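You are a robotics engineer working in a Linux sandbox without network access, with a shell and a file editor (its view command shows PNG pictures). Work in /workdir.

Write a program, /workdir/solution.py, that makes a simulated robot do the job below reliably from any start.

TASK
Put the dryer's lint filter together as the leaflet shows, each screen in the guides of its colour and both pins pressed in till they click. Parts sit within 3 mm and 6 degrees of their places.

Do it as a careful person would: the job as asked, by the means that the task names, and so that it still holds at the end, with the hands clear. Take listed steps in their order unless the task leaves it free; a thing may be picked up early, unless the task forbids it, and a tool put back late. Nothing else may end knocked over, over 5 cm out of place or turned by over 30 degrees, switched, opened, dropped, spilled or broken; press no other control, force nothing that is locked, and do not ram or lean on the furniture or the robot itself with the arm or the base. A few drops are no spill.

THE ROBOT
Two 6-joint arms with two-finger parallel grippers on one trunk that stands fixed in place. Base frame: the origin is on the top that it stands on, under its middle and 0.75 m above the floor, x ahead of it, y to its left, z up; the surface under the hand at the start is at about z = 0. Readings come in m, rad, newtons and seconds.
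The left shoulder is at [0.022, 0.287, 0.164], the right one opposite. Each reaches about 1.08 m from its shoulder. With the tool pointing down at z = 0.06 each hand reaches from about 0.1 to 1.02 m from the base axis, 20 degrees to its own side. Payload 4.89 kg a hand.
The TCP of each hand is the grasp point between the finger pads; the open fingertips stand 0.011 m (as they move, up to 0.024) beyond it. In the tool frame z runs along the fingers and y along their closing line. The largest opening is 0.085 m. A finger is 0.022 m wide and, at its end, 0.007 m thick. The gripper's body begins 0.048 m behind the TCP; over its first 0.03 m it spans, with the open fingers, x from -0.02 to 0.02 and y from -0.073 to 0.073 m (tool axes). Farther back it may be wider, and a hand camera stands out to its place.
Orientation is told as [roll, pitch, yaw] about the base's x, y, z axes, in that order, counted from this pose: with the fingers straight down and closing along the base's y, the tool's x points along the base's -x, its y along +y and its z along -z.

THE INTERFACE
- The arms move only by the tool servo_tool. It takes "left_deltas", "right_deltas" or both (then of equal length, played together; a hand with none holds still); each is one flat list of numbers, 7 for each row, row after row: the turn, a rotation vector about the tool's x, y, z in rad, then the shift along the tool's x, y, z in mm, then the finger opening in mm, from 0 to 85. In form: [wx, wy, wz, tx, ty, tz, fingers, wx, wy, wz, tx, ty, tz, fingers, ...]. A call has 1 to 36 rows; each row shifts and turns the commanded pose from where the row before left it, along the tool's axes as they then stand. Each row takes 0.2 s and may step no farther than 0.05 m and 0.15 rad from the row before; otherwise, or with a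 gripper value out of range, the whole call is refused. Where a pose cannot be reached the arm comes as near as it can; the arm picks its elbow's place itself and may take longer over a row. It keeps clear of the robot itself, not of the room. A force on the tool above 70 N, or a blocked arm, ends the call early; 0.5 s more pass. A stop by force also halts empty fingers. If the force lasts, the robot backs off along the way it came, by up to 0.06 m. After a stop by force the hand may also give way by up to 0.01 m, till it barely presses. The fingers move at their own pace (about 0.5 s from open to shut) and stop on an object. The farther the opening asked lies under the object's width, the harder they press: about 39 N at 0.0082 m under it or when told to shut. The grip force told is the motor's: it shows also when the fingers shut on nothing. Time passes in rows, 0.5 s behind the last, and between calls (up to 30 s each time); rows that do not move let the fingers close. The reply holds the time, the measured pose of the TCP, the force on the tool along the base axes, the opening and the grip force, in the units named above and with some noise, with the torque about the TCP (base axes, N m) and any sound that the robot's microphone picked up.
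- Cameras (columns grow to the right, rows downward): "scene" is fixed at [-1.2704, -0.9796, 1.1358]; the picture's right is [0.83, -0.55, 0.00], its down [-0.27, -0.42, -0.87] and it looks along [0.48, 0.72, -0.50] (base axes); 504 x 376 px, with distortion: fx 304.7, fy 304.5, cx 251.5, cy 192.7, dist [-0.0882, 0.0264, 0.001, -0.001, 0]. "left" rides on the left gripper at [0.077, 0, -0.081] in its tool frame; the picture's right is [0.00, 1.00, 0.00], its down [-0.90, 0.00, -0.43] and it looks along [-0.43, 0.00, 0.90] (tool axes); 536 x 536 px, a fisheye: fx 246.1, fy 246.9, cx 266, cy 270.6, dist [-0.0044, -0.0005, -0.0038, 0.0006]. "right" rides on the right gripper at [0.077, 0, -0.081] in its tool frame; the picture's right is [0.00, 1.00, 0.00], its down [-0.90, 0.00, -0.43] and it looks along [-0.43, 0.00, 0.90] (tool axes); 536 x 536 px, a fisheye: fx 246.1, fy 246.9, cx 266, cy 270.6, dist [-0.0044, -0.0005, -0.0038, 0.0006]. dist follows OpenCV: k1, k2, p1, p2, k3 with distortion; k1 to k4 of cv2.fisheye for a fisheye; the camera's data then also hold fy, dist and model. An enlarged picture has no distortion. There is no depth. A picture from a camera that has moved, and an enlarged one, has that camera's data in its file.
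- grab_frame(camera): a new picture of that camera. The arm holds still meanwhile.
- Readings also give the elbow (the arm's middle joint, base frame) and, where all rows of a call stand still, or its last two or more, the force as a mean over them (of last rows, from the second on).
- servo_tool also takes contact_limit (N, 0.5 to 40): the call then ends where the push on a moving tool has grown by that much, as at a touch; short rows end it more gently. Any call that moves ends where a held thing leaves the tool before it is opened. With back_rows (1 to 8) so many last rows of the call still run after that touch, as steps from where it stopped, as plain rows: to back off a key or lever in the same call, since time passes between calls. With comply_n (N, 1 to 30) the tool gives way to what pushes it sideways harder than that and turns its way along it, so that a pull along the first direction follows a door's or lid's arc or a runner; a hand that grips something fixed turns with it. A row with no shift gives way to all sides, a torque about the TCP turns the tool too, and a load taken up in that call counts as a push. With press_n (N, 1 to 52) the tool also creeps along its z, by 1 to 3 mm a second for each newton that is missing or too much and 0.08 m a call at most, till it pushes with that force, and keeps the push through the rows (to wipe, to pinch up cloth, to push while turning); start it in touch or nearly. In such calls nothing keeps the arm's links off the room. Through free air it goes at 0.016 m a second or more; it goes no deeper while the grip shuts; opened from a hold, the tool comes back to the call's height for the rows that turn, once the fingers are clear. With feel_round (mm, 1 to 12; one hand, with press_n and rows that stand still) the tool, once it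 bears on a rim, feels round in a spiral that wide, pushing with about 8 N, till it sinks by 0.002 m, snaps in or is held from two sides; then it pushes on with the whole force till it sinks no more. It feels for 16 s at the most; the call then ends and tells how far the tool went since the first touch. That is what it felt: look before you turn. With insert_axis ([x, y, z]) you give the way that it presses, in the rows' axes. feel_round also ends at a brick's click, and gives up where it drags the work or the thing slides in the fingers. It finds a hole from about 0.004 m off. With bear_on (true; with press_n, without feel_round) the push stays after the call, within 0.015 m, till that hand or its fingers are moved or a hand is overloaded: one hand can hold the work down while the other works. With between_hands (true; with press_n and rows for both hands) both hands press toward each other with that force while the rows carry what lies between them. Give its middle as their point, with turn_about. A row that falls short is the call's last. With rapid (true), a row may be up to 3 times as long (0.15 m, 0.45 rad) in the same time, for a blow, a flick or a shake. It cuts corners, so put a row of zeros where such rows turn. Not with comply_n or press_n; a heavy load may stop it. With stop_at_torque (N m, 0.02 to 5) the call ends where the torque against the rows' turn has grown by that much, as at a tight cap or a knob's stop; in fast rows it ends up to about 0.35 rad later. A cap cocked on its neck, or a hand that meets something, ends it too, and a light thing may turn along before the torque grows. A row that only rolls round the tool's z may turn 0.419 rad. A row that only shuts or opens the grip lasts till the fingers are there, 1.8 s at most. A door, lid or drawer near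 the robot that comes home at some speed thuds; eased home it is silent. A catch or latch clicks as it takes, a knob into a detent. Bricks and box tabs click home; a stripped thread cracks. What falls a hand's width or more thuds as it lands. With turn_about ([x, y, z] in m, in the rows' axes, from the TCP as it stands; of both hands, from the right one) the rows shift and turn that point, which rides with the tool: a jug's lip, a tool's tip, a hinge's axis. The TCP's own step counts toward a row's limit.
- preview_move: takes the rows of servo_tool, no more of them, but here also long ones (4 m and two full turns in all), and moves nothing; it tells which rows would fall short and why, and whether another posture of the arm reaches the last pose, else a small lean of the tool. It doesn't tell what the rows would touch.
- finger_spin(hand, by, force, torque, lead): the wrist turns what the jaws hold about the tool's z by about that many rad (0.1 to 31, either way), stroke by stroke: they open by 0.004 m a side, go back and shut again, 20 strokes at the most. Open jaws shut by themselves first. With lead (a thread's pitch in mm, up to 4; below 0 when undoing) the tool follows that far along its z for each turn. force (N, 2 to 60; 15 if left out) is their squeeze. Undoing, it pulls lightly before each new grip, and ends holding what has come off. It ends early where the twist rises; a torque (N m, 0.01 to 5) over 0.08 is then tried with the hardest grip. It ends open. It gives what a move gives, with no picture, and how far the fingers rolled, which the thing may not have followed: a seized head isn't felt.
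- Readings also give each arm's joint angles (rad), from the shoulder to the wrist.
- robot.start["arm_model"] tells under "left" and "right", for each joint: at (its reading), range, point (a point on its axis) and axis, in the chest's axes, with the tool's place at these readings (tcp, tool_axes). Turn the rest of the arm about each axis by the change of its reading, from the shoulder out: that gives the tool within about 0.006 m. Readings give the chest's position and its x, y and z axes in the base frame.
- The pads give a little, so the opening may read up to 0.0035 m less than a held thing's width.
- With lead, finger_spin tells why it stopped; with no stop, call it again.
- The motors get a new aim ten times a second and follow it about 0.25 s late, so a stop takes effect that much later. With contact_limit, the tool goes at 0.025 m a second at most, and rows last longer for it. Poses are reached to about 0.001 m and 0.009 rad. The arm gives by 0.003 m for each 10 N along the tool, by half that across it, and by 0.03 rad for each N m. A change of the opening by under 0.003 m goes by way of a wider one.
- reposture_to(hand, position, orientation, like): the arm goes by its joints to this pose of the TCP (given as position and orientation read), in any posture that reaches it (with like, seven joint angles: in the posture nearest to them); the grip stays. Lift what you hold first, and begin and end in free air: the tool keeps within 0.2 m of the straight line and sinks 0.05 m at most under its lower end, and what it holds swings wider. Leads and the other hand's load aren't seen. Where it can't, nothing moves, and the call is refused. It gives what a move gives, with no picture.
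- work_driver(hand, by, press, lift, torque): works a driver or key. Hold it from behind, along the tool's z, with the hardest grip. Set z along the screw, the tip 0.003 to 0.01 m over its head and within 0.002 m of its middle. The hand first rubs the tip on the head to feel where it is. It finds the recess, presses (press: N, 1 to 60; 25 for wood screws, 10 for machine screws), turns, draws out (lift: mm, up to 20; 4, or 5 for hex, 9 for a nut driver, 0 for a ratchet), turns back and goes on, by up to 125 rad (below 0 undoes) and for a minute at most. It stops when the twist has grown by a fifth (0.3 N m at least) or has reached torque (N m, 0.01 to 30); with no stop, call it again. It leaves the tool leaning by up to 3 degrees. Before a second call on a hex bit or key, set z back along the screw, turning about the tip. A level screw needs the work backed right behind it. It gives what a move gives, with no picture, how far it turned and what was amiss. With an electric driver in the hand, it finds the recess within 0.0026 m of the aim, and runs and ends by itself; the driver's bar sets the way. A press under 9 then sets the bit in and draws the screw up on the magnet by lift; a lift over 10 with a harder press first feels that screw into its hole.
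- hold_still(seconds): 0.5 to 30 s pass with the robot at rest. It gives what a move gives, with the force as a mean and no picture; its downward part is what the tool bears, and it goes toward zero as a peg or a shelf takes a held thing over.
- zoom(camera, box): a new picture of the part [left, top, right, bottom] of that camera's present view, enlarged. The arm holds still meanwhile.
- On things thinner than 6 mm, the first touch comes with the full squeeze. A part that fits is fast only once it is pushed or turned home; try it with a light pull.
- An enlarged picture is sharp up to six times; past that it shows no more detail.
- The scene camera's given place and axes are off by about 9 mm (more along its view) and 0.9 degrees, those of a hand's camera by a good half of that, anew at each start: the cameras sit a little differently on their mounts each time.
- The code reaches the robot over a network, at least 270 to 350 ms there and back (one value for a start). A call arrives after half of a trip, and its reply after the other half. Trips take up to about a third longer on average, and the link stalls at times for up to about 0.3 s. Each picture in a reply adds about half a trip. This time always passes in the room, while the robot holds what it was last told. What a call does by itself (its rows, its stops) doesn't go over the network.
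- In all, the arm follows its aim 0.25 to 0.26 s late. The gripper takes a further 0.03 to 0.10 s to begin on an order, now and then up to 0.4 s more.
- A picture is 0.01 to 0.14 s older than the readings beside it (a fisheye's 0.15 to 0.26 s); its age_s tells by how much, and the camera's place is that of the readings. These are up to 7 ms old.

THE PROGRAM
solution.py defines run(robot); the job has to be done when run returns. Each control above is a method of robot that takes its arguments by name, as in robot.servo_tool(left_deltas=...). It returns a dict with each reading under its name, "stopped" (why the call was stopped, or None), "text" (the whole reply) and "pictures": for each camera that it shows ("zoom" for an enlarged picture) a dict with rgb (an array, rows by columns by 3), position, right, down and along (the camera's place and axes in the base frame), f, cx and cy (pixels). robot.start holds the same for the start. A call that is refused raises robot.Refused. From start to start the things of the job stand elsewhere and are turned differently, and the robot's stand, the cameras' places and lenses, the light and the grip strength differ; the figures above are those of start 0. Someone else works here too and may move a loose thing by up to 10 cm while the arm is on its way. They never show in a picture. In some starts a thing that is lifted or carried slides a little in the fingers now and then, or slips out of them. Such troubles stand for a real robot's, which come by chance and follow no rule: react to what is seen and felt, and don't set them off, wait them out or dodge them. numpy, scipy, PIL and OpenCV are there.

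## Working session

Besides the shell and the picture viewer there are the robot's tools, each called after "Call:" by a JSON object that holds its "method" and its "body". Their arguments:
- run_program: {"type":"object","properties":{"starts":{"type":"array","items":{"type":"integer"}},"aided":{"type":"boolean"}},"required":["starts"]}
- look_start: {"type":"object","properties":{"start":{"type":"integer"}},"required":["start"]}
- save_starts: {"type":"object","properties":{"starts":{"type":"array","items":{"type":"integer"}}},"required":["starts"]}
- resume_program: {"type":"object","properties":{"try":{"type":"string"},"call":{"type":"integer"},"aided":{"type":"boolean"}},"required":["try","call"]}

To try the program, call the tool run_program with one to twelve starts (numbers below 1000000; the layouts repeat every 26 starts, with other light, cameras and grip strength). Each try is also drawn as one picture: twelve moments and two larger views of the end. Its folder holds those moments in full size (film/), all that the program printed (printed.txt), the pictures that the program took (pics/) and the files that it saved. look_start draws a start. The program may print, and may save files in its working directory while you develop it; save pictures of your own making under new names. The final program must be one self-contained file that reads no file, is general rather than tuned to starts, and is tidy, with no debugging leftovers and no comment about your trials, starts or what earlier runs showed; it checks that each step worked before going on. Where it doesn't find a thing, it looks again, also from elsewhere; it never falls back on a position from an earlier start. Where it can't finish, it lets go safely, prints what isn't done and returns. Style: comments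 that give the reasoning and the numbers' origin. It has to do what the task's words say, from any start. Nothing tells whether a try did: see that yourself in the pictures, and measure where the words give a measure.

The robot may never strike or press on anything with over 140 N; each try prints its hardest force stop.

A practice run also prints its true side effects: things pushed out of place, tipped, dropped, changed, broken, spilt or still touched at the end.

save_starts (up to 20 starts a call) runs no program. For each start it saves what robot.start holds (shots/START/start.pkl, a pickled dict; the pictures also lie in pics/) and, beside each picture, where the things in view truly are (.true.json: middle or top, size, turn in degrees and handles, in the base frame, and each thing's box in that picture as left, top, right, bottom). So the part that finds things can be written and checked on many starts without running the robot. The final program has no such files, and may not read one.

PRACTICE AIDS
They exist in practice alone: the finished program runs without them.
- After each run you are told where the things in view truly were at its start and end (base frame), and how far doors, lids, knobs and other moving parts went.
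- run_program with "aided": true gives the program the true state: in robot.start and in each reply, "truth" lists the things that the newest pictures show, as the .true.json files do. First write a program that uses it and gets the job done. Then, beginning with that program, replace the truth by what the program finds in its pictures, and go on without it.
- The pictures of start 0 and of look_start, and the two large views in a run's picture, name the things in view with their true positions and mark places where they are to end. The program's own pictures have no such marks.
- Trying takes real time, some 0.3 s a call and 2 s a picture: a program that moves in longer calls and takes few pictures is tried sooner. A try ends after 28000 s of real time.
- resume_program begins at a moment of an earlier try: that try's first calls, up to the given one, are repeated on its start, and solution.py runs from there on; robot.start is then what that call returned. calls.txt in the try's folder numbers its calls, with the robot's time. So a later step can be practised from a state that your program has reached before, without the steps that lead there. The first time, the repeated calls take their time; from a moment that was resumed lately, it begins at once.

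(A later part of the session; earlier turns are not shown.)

Call:
{"method": "run_program", "body": {"starts": [76,27,30,37,16,20,23,25]}}

```text
start 76: the program ran to its end; ended at 743 s after 599 calls; force stops 0; side effects: none; picture: runs/019_start76/film.png
truly, at the start (base frame, m): filter housing middle [0.278, -0.376, 0.026], turned -49.0 degrees; orange mesh screen middle [0.365, -0.202, 0.039], turned -90.0 degrees; green mesh screen middle [0.365, -0.092, 0.039], turned -90.0 degrees; purple mesh screen middle [0.365, -0.147, 0.039], turned -90.0 degrees; filter foam block middle [0.09, -0.077, 0.03], turned -49.0 degrees; filter foam block middle [0.026, -0.256, 0.03], turned -166.0 degrees; seal frame middle [0.261, -0.654, 0.023], turned -90.0 degrees; filter cover middle [0.391, -0.654, 0.032], turned -90.0 degrees; locking pin middle [0.449, -0.061, 0.02], turned 67.0 degrees; small spray bottle trigger middle [0.57, 0.419, 0.18], turned to -0.0 degrees (shut 0.0, open 20.0); iron plug middle [0.738, 0.49, 0.18], turned -90.0 degrees; small spray bottle middle [0.58, 0.39, 0.112], turned -70.0 degrees; lint filter leaflet middle [0.56, -0.382, 0.133], turned -90.0 degrees; iron cord middle [0.696, 0.539, 0.036]; pen pot middle [0.67, 0.31, 0.049], turned -90.0 degrees; iron heat dial middle [0.625, 0.735, 0.084], turned to 0.0 degrees (shut 0.0, open 270.0)
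truly, at the end (base frame, m): filter housing middle [0.277, -0.374, 0.026], turned -49.0 degrees; seal frame middle [0.278, -0.375, 0.043], turned 131.0 degrees; filter cover middle [0.277, -0.374, 0.07], turned 131.0 degrees; locking pin middle [0.208, -0.294, 0.048], turned 161.0 degrees; locking pin middle [0.346, -0.455, 0.048], turned -48.0 degrees; lint filter leaflet middle [0.56, -0.382, 0.133], turned -90.0 degrees; lint filter fittings board middle [0.325, -0.654, 0.01], turned -90.0 degrees; lint filter parts board middle [0.31, -0.147, 0.017], turned -90.0 degrees; top white drawer unit drawer middle [0.169, -0.57, -0.111], slid to 0.0 (shut 0.0, open 0.475)
truly, parts that move: small spray bottle trigger turns from 0 (shut) to 20 (open) degrees: -0 at the start, -0 to -0 on the way, -0 at the end; iron heat dial turns from 0 (shut) to 270 (open) degrees: 0 at the start, 0 to 0 on the way, 0 at the end; trolley castor turns from 0 (shut) to 360 (open) degrees: 10.9 at the start, -10.2 to 10.9 on the way, -10.2 at the end; trolley wheel turns from 0 (shut) to 360 (open) degrees: 37.1 at the start, 31.9 to 37.1 on the way, 31.9 at the end; top white drawer unit drawer slides from 0 (shut) to 475 (open) mm: 0 at the start, 0 to 0 on the way, 0 at the end; right white cupboard door turns from 0 (shut) to 108 (open) degrees: 0 at the start, 0 to 0 on the way, 0 at the end; trolley castor turns from 0 (shut) to 360 (open) degrees: -10.2 at the start, -10.2 to -10.2 on the way, -10.2 at the end; trolley wheel turns from 0 (shut) to 360 (open) degrees: 31.9 at the start, 31.9 to 31.9 on the way, 31.9 at the end
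the filter is together

start 27: the program ran to its end; ended at 653 s after 468 calls; force stops 0; side effects: none; picture: runs/019_start27/film.png
truly, at the start (base frame, m): filter housing middle [0.319, 0.026, 0.026], turned -112.0 degrees; orange mesh screen middle [0.387, 0.202, 0.039], turned -90.0 degrees; green mesh screen middle [0.388, 0.312, 0.039], turned -90.0 degrees; purple mesh screen middle [0.387, 0.257, 0.039], turned -90.0 degrees; filter foam block middle [0.077, 0.161, 0.03], turned 38.0 degrees; filter foam block middle [0.182, 0.058, 0.03], turned -162.0 degrees; seal frame middle [0.25, -0.245, 0.023], turned -91.0 degrees; filter cover middle [0.38, -0.246, 0.032], turned -91.0 degrees; locking pin middle [0.181, 0.312, 0.02], turned -141.0 degrees; locking pin middle [0.277, 0.189, 0.028], turned 37.0 degrees; lint filter leaflet middle [0.56, 0.018, 0.133], turned -90.0 degrees; cream trolley middle [0.488, 0.525, 0.382], turned -90.0 degrees; lint filter parts board middle [0.332, 0.258, 0.017], turned -90.0 degrees; trolley castor middle [0.307, 0.433, 0.028], turned to 0.0 degrees (shut 0.0, open 360.0); trolley wheel middle [0.302, 0.433, 0.015], turned to 0.0 degrees (shut 0.0, open 360.0)
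truly, at the end (base frame, m): filter housing middle [0.319, 0.028, 0.026], turned -112.0 degrees; orange mesh screen middle [0.341, 0.083, 0.038], turned 68.0 degrees; green mesh screen middle [0.319, 0.028, 0.038], turned -112.0 degrees; purple mesh screen middle [0.296, -0.028, 0.038], turned -112.0 degrees; filter foam block middle [0.307, -0.001, 0.037], turned -112.0 degrees; filter foam block middle [0.33, 0.054, 0.037], turned 68.0 degrees; seal frame middle [0.319, 0.027, 0.043], turned 68.0 degrees; filter cover middle [0.319, 0.028, 0.07], turned 68.0 degrees; locking pin middle [0.28, -0.071, 0.048], turned 160.0 degrees; locking pin middle [0.358, 0.126, 0.048], turned -29.0 degrees; lint filter fittings board middle [0.314, -0.245, 0.01], turned -91.0 degrees; lint filter leaflet middle [0.56, 0.018, 0.133], turned -90.0 degrees; top white drawer unit drawer middle [0.169, -0.17, -0.111], slid to 0.0 (shut 0.0, open 0.475); lint filter parts board middle [0.332, 0.258, 0.017], turned -90.0 degrees
truly, parts that move: trolley castor turns from 0 (shut) to 360 (open) degrees: 0 at the start, 0 to 0 on the way, 0 at the end; trolley wheel turns from 0 (shut) to 360 (open) degrees: 0 at the start, 0 to 0 on the way, 0 at the end; top white drawer unit drawer slides from 0 (shut) to 475 (open) mm: 0 at the start, 0 to 0 on the way, 0 at the end; second white drawer unit drawer slides from 0 (shut) to 475 (open) mm: 0 at the start, 0 to 0 on the way, 0 at the end; right white cupboard door turns from 0 (shut) to 108 (open) degrees: 0 at the start, 0 to 0 on the way, 0 at the end; trolley wheel turns from 0 (shut) to 360 (open) degrees: 0 at the start, 0 to 0 on the way, 0 at the end; trolley wheel turns from 0 (shut) to 360 (open) degrees: 0 at the start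, 0 to 0 on the way, 0 at the end; third white drawer unit drawer slides from 0 (shut) to 475 (open) mm: 0 at the start, 0 to 0 on the way, 0 at the end
the filter is together

start 30: the program ran to its end; ended at 797 s after 595 calls; force stops 0; side effects: none; picture: runs/019_start30/film.png
truly, at the start (base frame, m): filter housing middle [0.272, -0.004, 0.026], turned -7.0 degrees; orange mesh screen middle [0.365, 0.198, 0.039], turned -90.0 degrees; green mesh screen middle [0.365, 0.308, 0.039], turned -90.0 degrees; purple mesh screen middle [0.365, 0.253, 0.039], turned -90.0 degrees; filter foam block middle [0.319, 0.148, 0.03], turned 82.0 degrees; filter foam block middle [0.05, 0.15, 0.03], turned 156.0 degrees; seal frame middle [0.249, -0.253, 0.023], turned -89.0 degrees; filter cover middle [0.379, -0.251, 0.032], turned -89.0 degrees; locking pin middle [0.21, 0.153, 0.02], turned -156.0 degrees; locking pin middle [0.398, 0.121, 0.02], turned -172.0 degrees; lint filter leaflet middle [0.56, 0.018, 0.133], turned -90.0 degrees; lint filter parts board middle [0.31, 0.253, 0.017], turned -90.0 degrees; cream trolley middle [0.488, 0.525, 0.382], turned -90.0 degrees; trolley castor middle [0.307, 0.433, 0.028], turned to 0.0 degrees (shut 0.0, open 360.0); trolley wheel middle [0.302, 0.433, 0.015], turned to 0.0 degrees (shut 0.0, open 360.0); lint filter fittings board middle [0.313, -0.252, 0.01], turned -89.0 degrees
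truly, at the end (base frame, m): filter housing middle [0.273, -0.004, 0.026], turned -7.0 degrees; orange mesh screen middle [0.213, 0.004, 0.038], turned -7.0 degrees; green mesh screen middle [0.272, -0.004, 0.038], turned -7.0 degrees; purple mesh screen middle [0.332, -0.011, 0.038], turned 173.0 degrees; filter foam block middle [0.244, 0.0, 0.037], turned 173.0 degrees; filter foam block middle [0.303, -0.009, 0.037], turned 173.0 degrees; seal frame middle [0.272, -0.003, 0.043], turned -7.0 degrees; filter cover middle [0.273, -0.004, 0.07], turned 173.0 degrees; locking pin middle [0.175, 0.107, 0.011], turned -62.0 degrees; locking pin middle [0.398, 0.121, 0.02], turned -172.0 degrees; lint filter parts board middle [0.31, 0.253, 0.017], turned -90.0 degrees; lint filter leaflet middle [0.56, 0.018, 0.133], turned -90.0 degrees; trolley castor middle [0.307, 0.433, 0.028], turned to 0.0 degrees (shut 0.0, open 360.0); trolley wheel middle [0.302, 0.433, 0.015], turned to 0.0 degrees (shut 0.0, open 360.0); top white drawer unit drawer middle [0.169, -0.17, -0.111], slid to 0.0 (shut 0.0, open 0.475); lint filter fittings board middle [0.313, -0.252, 0.01], turned -89.0 degrees
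truly, parts that move: trolley castor turns from 0 (shut) to 360 (open) degrees: 0 at the start, 0 to 0 on the way, 0 at the end; trolley wheel turns from 0 (shut) to 360 (open) degrees: 0 at the start, 0 to 0 on the way, 0 at the end; top white drawer unit drawer slides from 0 (shut) to 475 (open) mm: 0 at the start, 0 to 0 on the way, 0 at the end; second white drawer unit drawer slides from 0 (shut) to 475 (open) mm: 0 at the start, 0 to 0 on the way, 0 at the end; right white cupboard door turns from 0 (shut) to 108 (open) degrees: 0 at the start, 0 to 0 on the way, 0 at the end; trolley castor turns from 0 (shut) to 360 (open) degrees: 0 at the start, 0 to 0 on the way, 0 at the end; trolley wheel turns from 0 (shut) to 360 (open) degrees: 0 at the start, 0 to 0 on the way, 0 at the end; trolley castor turns from 0 (shut) to 360 (open) degrees: 0 at the start, 0 to 0 on the way, 0 at the end
the hand didn't arrive (stopped in row 11 (right hand): the held thing left the tool; the commanded pose is now the measured one); looking again
no way to take the pin; looking again
not fitted: pin, pin

start 37: the program ran to its end; ended at 641 s after 447 calls; force stops 0; side effects: none; picture: runs/019_start37/film.png
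truly, at the start (base frame, m): filter housing middle [0.282, 0.011, 0.026], turned -92.0 degrees; orange mesh screen middle [0.373, 0.209, 0.039], turned -97.0 degrees; green mesh screen middle [0.387, 0.318, 0.039], turned -97.0 degrees; purple mesh screen middle [0.38, 0.263, 0.039], turned -97.0 degrees; filter foam block middle [0.383, 0.132, 0.03], turned -16.0 degrees; filter foam block middle [0.276, 0.243, 0.038], turned 34.0 degrees; seal frame middle [0.261, -0.254, 0.023], turned -90.0 degrees; filter cover middle [0.391, -0.254, 0.032], turned -90.0 degrees; locking pin middle [0.185, -0.009, 0.02], turned 164.0 degrees; locking pin middle [0.149, 0.285, 0.02], turned -108.0 degrees; lint filter leaflet middle [0.56, 0.018, 0.133], turned -90.0 degrees; cream trolley middle [0.488, 0.525, 0.382], turned -90.0 degrees; lint filter parts board middle [0.325, 0.27, 0.017], turned -97.0 degrees; trolley castor middle [0.307, 0.433, 0.028], turned to 0.0 degrees (shut 0.0, open 360.0); trolley wheel middle [0.302, 0.433, 0.015], turned to 0.0 degrees (shut 0.0, open 360.0); lint filter fittings board middle [0.325, -0.254, 0.01], turned -90.0 degrees
truly, at the end (base frame, m): filter housing middle [0.282, 0.011, 0.026], turned -92.0 degrees; orange mesh screen middle [0.285, 0.071, 0.038], turned 88.0 degrees; green mesh screen middle [0.283, 0.011, 0.038], turned -92.0 degrees; purple mesh screen middle [0.28, -0.049, 0.038], turned 88.0 degrees; filter foam block middle [0.283, 0.042, 0.037], turned 88.0 degrees; filter foam block middle [0.281, -0.02, 0.037], turned 88.0 degrees; seal frame middle [0.282, 0.012, 0.043], turned -92.0 degrees; filter cover middle [0.282, 0.011, 0.07], turned -92.0 degrees; locking pin middle [0.286, 0.117, 0.048],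 turned -120.0 degrees; locking pin middle [0.278, -0.095, 0.048], turned -123.0 degrees; lint filter fittings board middle [0.325, -0.254, 0.01], turned -90.0 degrees; lint filter leaflet middle [0.56, 0.018, 0.133], turned -90.0 degrees; lint filter parts board middle [0.325, 0.27, 0.017], turned -97.0 degrees
truly, parts that move: trolley castor turns from 0 (shut) to 360 (open) degrees: 0 at the start, 0 to 0 on the way, 0 at the end; trolley wheel turns from 0 (shut) to 360 (open) degrees: 0 at the start, 0 to 0 on the way, 0 at the end; top white drawer unit drawer slides from 0 (shut) to 475 (open) mm: 0 at the start, 0 to 0 on the way, 0 at the end; second white drawer unit drawer slides from 0 (shut) to 475 (open) mm: 0 at the start, 0 to 0 on the way, 0 at the end; trolley castor turns from 0 (shut) to 360 (open) degrees: 0 at the start, 0 to 0 on the way, 0 at the end; trolley wheel turns from 0 (shut) to 360 (open) degrees: 0 at the start, 0 to 0 on the way, 0 at the end; trolley castor turns from 0 (shut) to 360 (open) degrees: 0 at the start, 0 to 0 on the way, 0 at the end; trolley wheel turns from 0 (shut) to 360 (open) degrees: 0 at the start, 0 to 0 on the way, 0 at the end
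the filter is together

start 16: the program ran to its end; ended at 658 s after 452 calls; force stops 0; side effects: none; picture: runs/019_start16/film.png
truly, at the start (base frame, m): filter housing middle [0.289, 0.016, 0.026], turned -85.0 degrees; orange mesh screen middle [0.365, 0.198, 0.039], turned -90.0 degrees; green mesh screen middle [0.365, 0.308, 0.039], turned -90.0 degrees; purple mesh screen middle [0.365, 0.253, 0.039], turned -90.0 degrees; filter foam block middle [0.131, 0.074, 0.03], turned -19.0 degrees; filter foam block middle [0.178, -0.043, 0.03], turned -160.0 degrees; seal frame middle [0.247, -0.26, 0.023], turned -86.0 degrees; filter cover middle [0.377, -0.252, 0.032], turned -86.0 degrees; locking pin middle [0.423, 0.101, 0.02], turned -53.0 degrees; locking pin middle [0.378, 0.35, 0.02], turned 104.0 degrees; lint filter leaflet middle [0.56, 0.018, 0.133], turned -90.0 degrees; cream trolley middle [0.488, 0.525, 0.382], turned -90.0 degrees; lint filter parts board middle [0.31, 0.253, 0.017], turned -90.0 degrees; trolley castor middle [0.307, 0.433, 0.028], turned to 0.0 degrees (shut 0.0, open 360.0); trolley wheel middle [0.302, 0.433, 0.015], turned to 0.0 degrees (shut 0.0, open 360.0); lint filter fittings board middle [0.311, -0.256, 0.01], turned -86.0 degrees
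truly, at the end (base frame, m): filter housing middle [0.289, 0.014, 0.026], turned -84.0 degrees; orange mesh screen middle [0.283, 0.073, 0.038], turned -84.0 degrees; green mesh screen middle [0.288, 0.014, 0.038], turned 96.0 degrees; purple mesh screen middle [0.294, -0.046, 0.038], turned 96.0 degrees; filter foam block middle [0.291, -0.017, 0.037], turned -84.0 degrees; filter foam block middle [0.286, 0.043, 0.037], turned 96.0 degrees; seal frame middle [0.289, 0.014, 0.043], turned -84.0 degrees; filter cover middle [0.289, 0.013, 0.07], turned 96.0 degrees; locking pin middle [0.278, 0.119, 0.048], turned 122.0 degrees; locking pin middle [0.299, -0.092, 0.05], turned 126.0 degrees; lint filter fittings board middle [0.311, -0.256, 0.01], turned -86.0 degrees; lint filter leaflet middle [0.56, 0.018, 0.133], turned -90.0 degrees; top white drawer unit drawer middle [0.169, -0.17, -0.111], slid to 0.0 (shut 0.0, open 0.475); lint filter parts board middle [0.31, 0.253, 0.017], turned -90.0 degrees
truly, parts that move: trolley castor turns from 0 (shut) to 360 (open) degrees: 0 at the start, 0 to 0 on the way, 0 at the end; trolley wheel turns from 0 (shut) to 360 (open) degrees: 0 at the start, 0 to 0 on the way, 0 at the end; top white drawer unit drawer slides from 0 (shut) to 475 (open) mm: 0 at the start, 0 to 0 on the way, 0 at the end; second white drawer unit drawer slides from 0 (shut) to 475 (open) mm: 0 at the start, 0 to 0 on the way, 0 at the end; third white drawer unit drawer slides from 0 (shut) to 475 (open) mm: 0 at the start, 0 to 0 on the way, 0 at the end; trolley castor turns from 0 (shut) to 360 (open) degrees: 0 at the start, 0 to 0 on the way, 0 at the end; trolley wheel turns from 0 (shut) to 360 (open) degrees: 0 at the start, 0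 to 0 on the way, 0 at the end; trolley castor turns from 0 (shut) to 360 (open) degrees: 0 at the start, 0 to 0 on the way, 0 at the end
the filter is together

start 20: the program ran to its end; ended at 739 s after 531 calls; force stops 0; side effects: none; picture: runs/019_start20/film.png
truly, at the start (base frame, m): filter housing middle [0.312, -0.044, 0.026], turned -1.0 degrees; orange mesh screen middle [0.365, 0.198, 0.039], turned -90.0 degrees; green mesh screen middle [0.365, 0.308, 0.039], turned -90.0 degrees; purple mesh screen middle [0.365, 0.253, 0.039], turned -90.0 degrees; filter foam block middle [0.25, 0.317, 0.038], turned -90.0 degrees; filter foam block middle [0.472, 0.287, 0.03], turned 85.0 degrees; seal frame middle [0.261, -0.254, 0.023], turned -90.0 degrees; filter cover middle [0.391, -0.254, 0.032], turned -90.0 degrees; locking pin middle [0.384, 0.039, 0.02], turned -90.0 degrees; locking pin middle [0.228, 0.109, 0.02], turned 136.0 degrees; lint filter leaflet middle [0.56, 0.018, 0.133], turned -90.0 degrees; lint filter parts board middle [0.31, 0.253, 0.017], turned -90.0 degrees; lint filter fittings board middle [0.325, -0.254, 0.01], turned -90.0 degrees; cream trolley middle [0.488, 0.525, 0.382], turned -90.0 degrees; trolley castor middle [0.307, 0.433, 0.028], turned to 0.0 degrees (shut 0.0, open 360.0); trolley wheel middle [0.302, 0.433, 0.015], turned to 0.0 degrees (shut 0.0, open 360.0)
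truly, at the end (base frame, m): filter housing middle [0.313, -0.041, 0.026], turned 0.0 degrees; orange mesh screen middle [0.253, -0.041, 0.038], turned 0.0 degrees; green mesh screen middle [0.313, -0.042, 0.038], turned 180.0 degrees; purple mesh screen middle [0.373, -0.041, 0.038], turned 180.0 degrees; filter foam block middle [0.342, -0.042, 0.037], turned -1.0 degrees; filter foam block middle [0.283, -0.042, 0.037], turned 179.0 degrees; seal frame middle [0.312, -0.041, 0.043], turned 0.0 degrees; filter cover middle [0.313, -0.041, 0.07], turned 0.0 degrees; locking pin middle [0.207, -0.041, 0.048], turned -171.0 degrees; locking pin middle [0.419, -0.042, 0.05], turned 42.0 degrees; lint filter leaflet middle [0.56, 0.018, 0.133], turned -90.0 degrees; lint filter fittings board middle [0.325, -0.254, 0.01], turned -90.0 degrees; lint filter parts board middle [0.31, 0.254, 0.017], turned -90.0 degrees; top white drawer unit drawer middle [0.169, -0.17, -0.111], slid to 0.0 (shut 0.0, open 0.475)
truly, parts that move: trolley castor turns from 0 (shut) to 360 (open) degrees: 0 at the start, 0 to 0 on the way, 0 at the end; trolley wheel turns from 0 (shut) to 360 (open) degrees: 0 at the start, 0 to 0 on the way, 0 at the end; top white drawer unit drawer slides from 0 (shut) to 475 (open) mm: 0 at the start, 0 to 0 on the way, 0 at the end; trolley castor turns from 0 (shut) to 360 (open) degrees: 0 at the start, 0 to 0 on the way, 0 at the end; trolley wheel turns from 0 (shut) to 360 (open) degrees: 0 at the start, 0 to 0 on the way, 0 at the end; trolley castor turns from 0 (shut) to 360 (open) degrees: 0 at the start, 0 to 0 on the way, 0 at the end; trolley wheel turns from 0 (shut) to 360 (open) degrees: 0 at the start, 0 to 0 on the way, 0 at the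 end; third white drawer unit drawer slides from 0 (shut) to 475 (open) mm: 0 at the start, 0 to 0 on the way, 0 at the end
the filter is together

start 23: the program ran to its end; ended at 657 s after 459 calls; force stops 0; side effects: none; picture: runs/019_start23/film.png
truly, at the start (base frame, m): filter housing middle [0.21, -0.035, 0.026], turned 4.0 degrees; orange mesh screen middle [0.381, 0.216, 0.039], turned -94.0 degrees; green mesh screen middle [0.388, 0.326, 0.039], turned -94.0 degrees; purple mesh screen middle [0.385, 0.271, 0.039], turned -94.0 degrees; filter foam block middle [0.232, 0.152, 0.03], turned -40.0 degrees; filter foam block middle [0.131, 0.259, 0.03], turned -134.0 degrees; seal frame middle [0.246, -0.265, 0.023], turned -86.0 degrees; filter cover middle [0.375, -0.257, 0.032], turned -86.0 degrees; locking pin middle [0.285, 0.238, 0.028], turned -97.0 degrees; locking pin middle [0.168, 0.08, 0.02], turned -105.0 degrees; lint filter leaflet middle [0.56, 0.018, 0.133], turned -90.0 degrees; lint filter parts board middle [0.33, 0.275, 0.017], turned -94.0 degrees; cream trolley middle [0.488, 0.525, 0.382], turned -90.0 degrees; trolley castor middle [0.307, 0.433, 0.028], turned to 0.0 degrees (shut 0.0, open 360.0); trolley wheel middle [0.302, 0.433, 0.015], turned to 0.0 degrees (shut 0.0, open 360.0); lint filter fittings board middle [0.31, -0.261, 0.01], turned -86.0 degrees
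truly, at the end (base frame, m): filter housing middle [0.211, -0.034, 0.026], turned 5.0 degrees; orange mesh screen middle [0.151, -0.039, 0.038], turned 5.0 degrees; green mesh screen middle [0.21, -0.035, 0.038], turned 5.0 degrees; purple mesh screen middle [0.271, -0.029, 0.038], turned -175.0 degrees; filter foam block middle [0.182, -0.036, 0.037], turned -175.0 degrees; filter foam block middle [0.239, -0.032, 0.037], turned -175.0 degrees; seal frame middle [0.21, -0.034, 0.043], turned 5.0 degrees; filter cover middle [0.21, -0.034, 0.07], turned 5.0 degrees; locking pin middle [0.316, -0.025, 0.048], turned 168.0 degrees; locking pin middle [0.105, -0.043, 0.048], turned -74.0 degrees; lint filter leaflet middle [0.56, 0.018, 0.133], turned -90.0 degrees; lint filter fittings board middle [0.31, -0.261, 0.01], turned -86.0 degrees; lint filter parts board middle [0.33, 0.275, 0.017], turned -94.0 degrees; top white drawer unit drawer middle [0.169, -0.17, -0.111], slid to 0.0 (shut 0.0, open 0.475)
truly, parts that move: trolley castor turns from 0 (shut) to 360 (open) degrees: 0 at the start, 0 to 0 on the way, 0 at the end; trolley wheel turns from 0 (shut) to 360 (open) degrees: 0 at the start, 0 to 0 on the way, 0 at the end; top white drawer unit drawer slides from 0 (shut) to 475 (open) mm: 0 at the start, 0 to 0 on the way, 0 at the end; second white drawer unit drawer slides from 0 (shut) to 475 (open) mm: 0 at the start, 0 to 0 on the way, 0 at the end; trolley castor turns from 0 (shut) to 360 (open) degrees: 0 at the start, 0 to 0 on the way, 0 at the end; trolley wheel turns from 0 (shut) to 360 (open) degrees: 0 at the start, 0 to 0 on the way, 0 at the end; trolley castor turns from 0 (shut) to 360 (open) degrees: 0 at the start, 0 to 0 on the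 way, 0 at the end; trolley wheel turns from 0 (shut) to 360 (open) degrees: 0 at the start, 0 to 0 on the way, 0 at the end
the filter is together

start 25: the program ran to its end; ended at 795 s after 623 calls; force stops 0; side effects: none; picture: runs/019_start25/film.png
truly, at the start (base frame, m): filter housing middle [0.274, 0.016, 0.026], turned -98.0 degrees; orange mesh screen middle [0.371, 0.205, 0.039], turned -98.0 degrees; green mesh screen middle [0.387, 0.313, 0.039], turned -98.0 degrees; purple mesh screen middle [0.379, 0.259, 0.039], turned -98.0 degrees; filter foam block middle [0.04, 0.247, 0.03], turned 97.0 degrees; filter foam block middle [0.257, 0.22, 0.038], turned -98.0 degrees; seal frame middle [0.256, -0.255, 0.023], turned -89.0 degrees; filter cover middle [0.386, -0.253, 0.032], turned -89.0 degrees; locking pin middle [0.147, 0.06, 0.02], turned -99.0 degrees; locking pin middle [0.134, 0.156, 0.02], turned -45.0 degrees; trolley castor middle [0.307, 0.433, 0.028], turned to 0.0 degrees (shut 0.0, open 360.0); cream trolley middle [0.488, 0.525, 0.382], turned -90.0 degrees; lint filter parts board middle [0.325, 0.267, 0.017], turned -98.0 degrees; trolley wheel middle [0.302, 0.433, 0.015], turned to 0.0 degrees (shut 0.0, open 360.0); lint filter leaflet middle [0.56, 0.018, 0.133], turned -90.0 degrees; trolley castor middle [0.307, 0.617, 0.028], turned to 0.0 degrees (shut 0.0, open 360.0)
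truly, at the end (base frame, m): filter housing middle [0.275, 0.016, 0.026], turned -99.0 degrees; orange mesh screen middle [0.284, 0.075, 0.038], turned -99.0 degrees; green mesh screen middle [0.275, 0.016, 0.038], turned -99.0 degrees; purple mesh screen middle [0.266, -0.043, 0.038], turned 81.0 degrees; filter foam block middle [0.27, -0.014, 0.037], turned 81.0 degrees; filter foam block middle [0.279, 0.047, 0.037], turned 81.0 degrees; seal frame middle [0.275, 0.016, 0.043], turned 82.0 degrees; filter cover middle [0.275, 0.017, 0.07], turned 81.0 degrees; locking pin middle [0.29, 0.121, 0.048], turned 15.0 degrees; locking pin middle [0.099, 0.098, 0.02], turned -27.0 degrees; lint filter parts board middle [0.325, 0.267, 0.017], turned -98.0 degrees; top white drawer unit drawer middle [0.169, -0.17, -0.111], slid to 0.0 (shut 0.0, open 0.475); trolley castor middle [0.307, 0.433, 0.028], turned to 0.0 degrees (shut 0.0, open 360.0); trolley wheel middle [0.302, 0.433, 0.015], turned to 0.0 degrees (shut 0.0, open 360.0)
truly, parts that move: trolley castor turns from 0 (shut) to 360 (open) degrees: 0 at the start, 0 to 0 on the way, 0 at the end; trolley wheel turns from 0 (shut) to 360 (open) degrees: 0 at the start, 0 to 0 on the way, 0 at the end; trolley castor turns from 0 (shut) to 360 (open) degrees: 0 at the start, 0 to 0 on the way, 0 at the end; top white drawer unit drawer slides from 0 (shut) to 475 (open) mm: 0 at the start, 0 to 0 on the way, 0 at the end; trolley castor turns from 0 (shut) to 360 (open) degrees: 0 at the start, 0 to 0 on the way, 0 at the end; trolley wheel turns from 0 (shut) to 360 (open) degrees: 0 at the start, 0 to 0 on the way, 0 at the end; trolley wheel turns from 0 (shut) to 360 (open) degrees: 0 at the start,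 0 to 0 on the way, 0 at the end; right white cupboard door turns from 0 (shut) to 108 (open) degrees: 0 at the start, 0 to 0 on the way, 0 at the end
the hand didn't arrive (stopped in row 8 (right hand): the held thing left the tool; the commanded pose is now the measured one); looking again
the fingers missed the pin; looking again
the pin isn't where it was; looking again
no way to take the pin; looking again
not fitted: pin
```

```bash
cd /workdir && ls && wc -l src/* && cat lg.sh && ./lg.sh 019_start30 'zzzz' 220 | tail -80
```

```text
audit.py
build.sh
ed.py
lay.py
lay.txt
lg.sh
lib.py
m006.pkl
m18.npy
mall.pkl
mall2.pkl
mont.py
moved.py
pics
runs
shots
show.py
sim.py
sol_014.py
solution.py
src
src_013
src_014
src_018
src_old
start0
t1.py
t10.py
t11.py
t12.py
t13.py
t14.py
t15.py
t16.py
t17.py
t18.py
t19.py
t2.py
t20.py
t21.py
t22.py
t23.py
t3.py
t4.py
t5.py
t6.py
t7.py
t8.py
t9.py
v
  190 src/a_geom.py
  187 src/b_parts.py
  390 src/c_view.py
  187 src/d_arm.py
  305 src/e_scene.py
  397 src/f_job.py
   76 src/z_debug.py
 1732 total
#!/bin/bash
sed 's/reply stopped in row/stop row/; s/(right hand): the force on the tool changed.*the tool got//' /workdir/runs/$1/log.txt | grep -Ev "${2:-zzzz}" | cut -c1-${3:-220}
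434.6 v57 c316 follow [0.50 -0.55 -0.07] 0.93
438.2 v58 c318 hold [0.20 -0.77 0.68 2.17 6.51 3.50] (0.93 0.93) 0.0075 
438.2 v59 c319 follow [0.65 -0.10 2.05] 0.97
448.0 v59 c324 lowered 13.2 0.014 [0.00 0.00] [0.40 -0.92 0.83 7.12 3.36 0.10]
456.2 v60 c331 follow [-0.26 -0.14 -3.18] 0.956
456.2 v61 c332 seated seal frame [0.84 -1.00 0.18 5.85 1.33 -0.16] 0.952 (0.952 0.792 0.486 0.339 0.323 0.756 0.677 0.511 0.651)
456.2 v61 c335 plan 0.0202 (0.014 <377.0 -252.4 63.9|-180.0 -0.0 -89.0>)
464.8 v63 c341 inspect cover <379.2 -251.1 8.1|-0.5 0.3 90.6> 0.975 0.984
464.8 v63 c344 plan 0.00125 (0.014 <379.2 -251.1 63.8|-180.0 -0.0 -89.4>)
477.2 v63 c350 gripped 0.0139 [0.66 0.97 0.73 0.00 0.00 -0.59]
485.2 v64 c355 hold [0.41 -0.81 0.52 3.20 2.86 0.90] (0.994 0.994) 0.0139 
485.2 v65 c356 follow [-0.44 -0.15 -3.65] 0.965
491.2 v66 c360 hold [0.46 -1.05 0.76 5.65 3.02 2.87] (0.981 0.981) 0.0139 
500.2 v66 c365 lowered -0.563 0 [0.00 0.00] [-0.03 0.25 0.56 0.51 -1.10 5.47]
511.2 v67 c372 seated cover [-0.20 -0.34 0.17 -13 -2.91 5.91] 0.958 (0.958 0.532 0.946 0.892 0.824 0.955)
511.2 v67 c379 plan 0.991 (0.021 <209.0 152.5 48.9|-180.0 -0.0 24.5>)
530.4 v69 c386 inspect pin <210.3 153.5 20.6|0.3 -0.1 171.2> 0.831 0.826
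530.4 v69 c393 plan 0.847 (0.021 <210.3 153.5 50.0|180.0 0.0 21.2>)
547.5 v69 c399 gripped 0.0207 [-0.34 -0.10 -0.41 0.00 -0.00 4.05]
552.9 v69 c403   reply heard: thud / stopped in row 11 (right hand): the held thing left the tool; the commanded pose is now the measured one <181.6 12.4 159.9|-179.9 0.0 -20.1> [0.60 -0.30 -0.90] [-0.01 0.00 0.01]
552.9 v69 c403 PRINT the hand didn't arrive (stopped in row 11 (right hand): the held thing left the tool; the commanded pose is now the measured one); looking again
570.0 v72 c414 survey pin ((<396.7 120.3 20.0|3.0 2.6 -69.9> 0.963) (<173.7 106.2 12.2|-93.8 -0.9 102.9> 0.954))
570.0 v72 c414 survey pin ((<173.7 106.2 12.2|-93.8 -0.9 102.9> 0.954))
570.0 v72 c414 plan inf None
570.0 v72 c421 plan 0.85 (0.021 <173.7 106.2 57.4|180.0 0.0 150.0>)
584.2 v74 c427 inspect pin <174.5 107.1 11.7|-90.3 -1.3 103.2> 0.91 1
584.2 v74 c428 plan 13 (0.021 <162.8 109.0 28.5|-165.0 0.0 -166.8>)
592.1 v76 c434 inspect pin <175.0 106.7 11.4|-89.2 -0.3 103.4> 0.943 0.875
592.1 v76 c434 plan inf None
592.1 v76 c434 PRINT no way to take the pin; looking again
608.4 v79 c444 survey pin ((<397.3 119.8 17.5|-2.6 -0.7 53.3> 0.983) (<173.1 106.8 9.0|91.6 -0.2 -76.2> 0.95))
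608.4 v79 c444 survey pin ((<173.1 106.8 9.0|91.6 -0.2 -76.2> 0.95))
608.4 v79 c444 plan inf None
608.4 v79 c451 plan 0.849 (0.021 <173.1 106.8 57.4|180.0 0.0 150.0>)
622.1 v81 c457 inspect pin <174.4 106.9 11.9|-90.2 -0.2 103.3> 0.92 1
622.1 v81 c458 plan 13 (0.021 <162.6 108.7 28.8|-165.0 0.0 -166.7>)
629.7 v83 c464 inspect pin <174.9 106.8 11.4|-50.3 88.7 143.1> 0.942 0.875
629.7 v83 c464 plan inf None
629.7 v83 c464 PRINT no way to take the pin; looking again
646.3 v86 c474 survey pin ((<397.1 119.2 18.4|-1.6 -0.7 67.3> 0.982) (<173.4 106.1 10.4|89.2 -0.1 -77.6> 0.928))
646.3 v86 c474 survey pin ((<173.4 106.1 10.4|89.2 -0.1 -77.6> 0.928))
646.3 v86 c474 plan inf None
646.3 v86 c481 plan 0.877 (0.021 <173.4 106.1 57.4|-180.0 0.0 165.0>)
660.6 v88 c487 inspect pin <174.3 106.9 11.9|-11.7 -88.5 25.1> 0.965 0.938
660.6 v88 c488 plan 13 (0.021 <162.6 108.8 28.8|-165.0 -0.0 -166.6>)
667.8 v90 c494 inspect pin <175.0 106.8 11.0|-89.2 0.5 103.3> 0.927 0.875
667.8 v90 c494 plan inf None
667.8 v90 c494 PRINT no way to take the pin; looking again
683.0 v93 c504 survey pin ((<396.7 120.2 19.5|-0.1 1.8 -117.9> 0.982) (<173.5 106.5 11.2|125.1 -89.2 -112.3> 0.914))
683.0 v93 c504 survey pin ((<173.5 106.5 11.2|125.1 -89.2 -112.3> 0.914))
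683.0 v93 c504 plan inf None
683.0 v93 c511 plan 0.85 (0.021 <173.5 106.5 57.4|180.0 0.0 150.0>)
697.5 v95 c517 inspect pin <174.4 107.0 12.1|-90.2 -0.2 103.3> 0.928 1
697.5 v95 c518 plan 13 (0.021 <162.7 108.9 29.0|-165.0 0.0 -166.7>)
704.8 v97 c524 inspect pin <174.8 106.8 11.5|54.6 -88.6 -41.2> 0.957 0.922
704.8 v97 c524 plan inf None
704.8 v97 c524 PRINT no way to take the pin; looking again
720.3 v100 c534 survey pin ((<397.0 119.8 17.0|1.1 -0.3 -69.2> 0.997) (<173.0 106.5 8.7|90.3 -0.2 -77.1> 0.965))
720.3 v100 c534 survey pin ((<173.0 106.5 8.7|90.3 -0.2 -77.1> 0.965))
720.3 v100 c534 plan inf None
720.3 v100 c541 plan 0.849 (0.021 <173.0 106.5 57.4|180.0 0.0 150.0>)
734.8 v102 c547 inspect pin <174.5 107.1 11.6|90.1 -0.3 -76.8> 0.904 1
734.8 v102 c547 plan inf None
734.8 v102 c547 PRINT no way to take the pin; looking again
751.2 v105 c557 survey pin ((<396.9 119.3 18.9|-1.4 -2.2 60.5> 0.973) (<173.7 106.0 11.0|90.6 -0.6 -77.1> 0.96))
751.2 v105 c557 survey pin ((<173.7 106.0 11.0|90.6 -0.6 -77.1> 0.96))
751.2 v105 c557 plan inf None
751.2 v105 c564 plan 0.878 (0.021 <173.7 106.0 57.4|-180.0 0.0 165.0>)
765.3 v107 c570 inspect pin <174.6 107.0 11.4|-88.9 -3.7 103.4> 0.99 1
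765.3 v107 c570 plan inf None
765.3 v107 c570 PRINT no way to take the pin; looking again
780.3 v110 c580 survey pin ((<397.3 120.5 19.4|2.4 5.2 -114.8> 0.964) (<173.6 106.3 11.2|-60.8 89.7 133.5> 0.958))
780.3 v110 c580 survey pin ((<173.6 106.3 11.2|-60.8 89.7 133.5> 0.958))
780.3 v110 c580 plan inf None
780.3 v110 c587 plan 0.85 (0.021 <173.6 106.3 57.4|180.0 0.0 150.0>)
793.1 v112 c593 inspect pin <174.8 107.2 12.0|-136.2 -86.1 149.2> 0.914 0.953
793.1 v112 c593 plan inf None
793.1 v112 c593 PRINT no way to take the pin; looking again
797.3 v112 c595 PRINT not fitted: pin, pin
797.3 v112 c595 real 829 cpu 108
```

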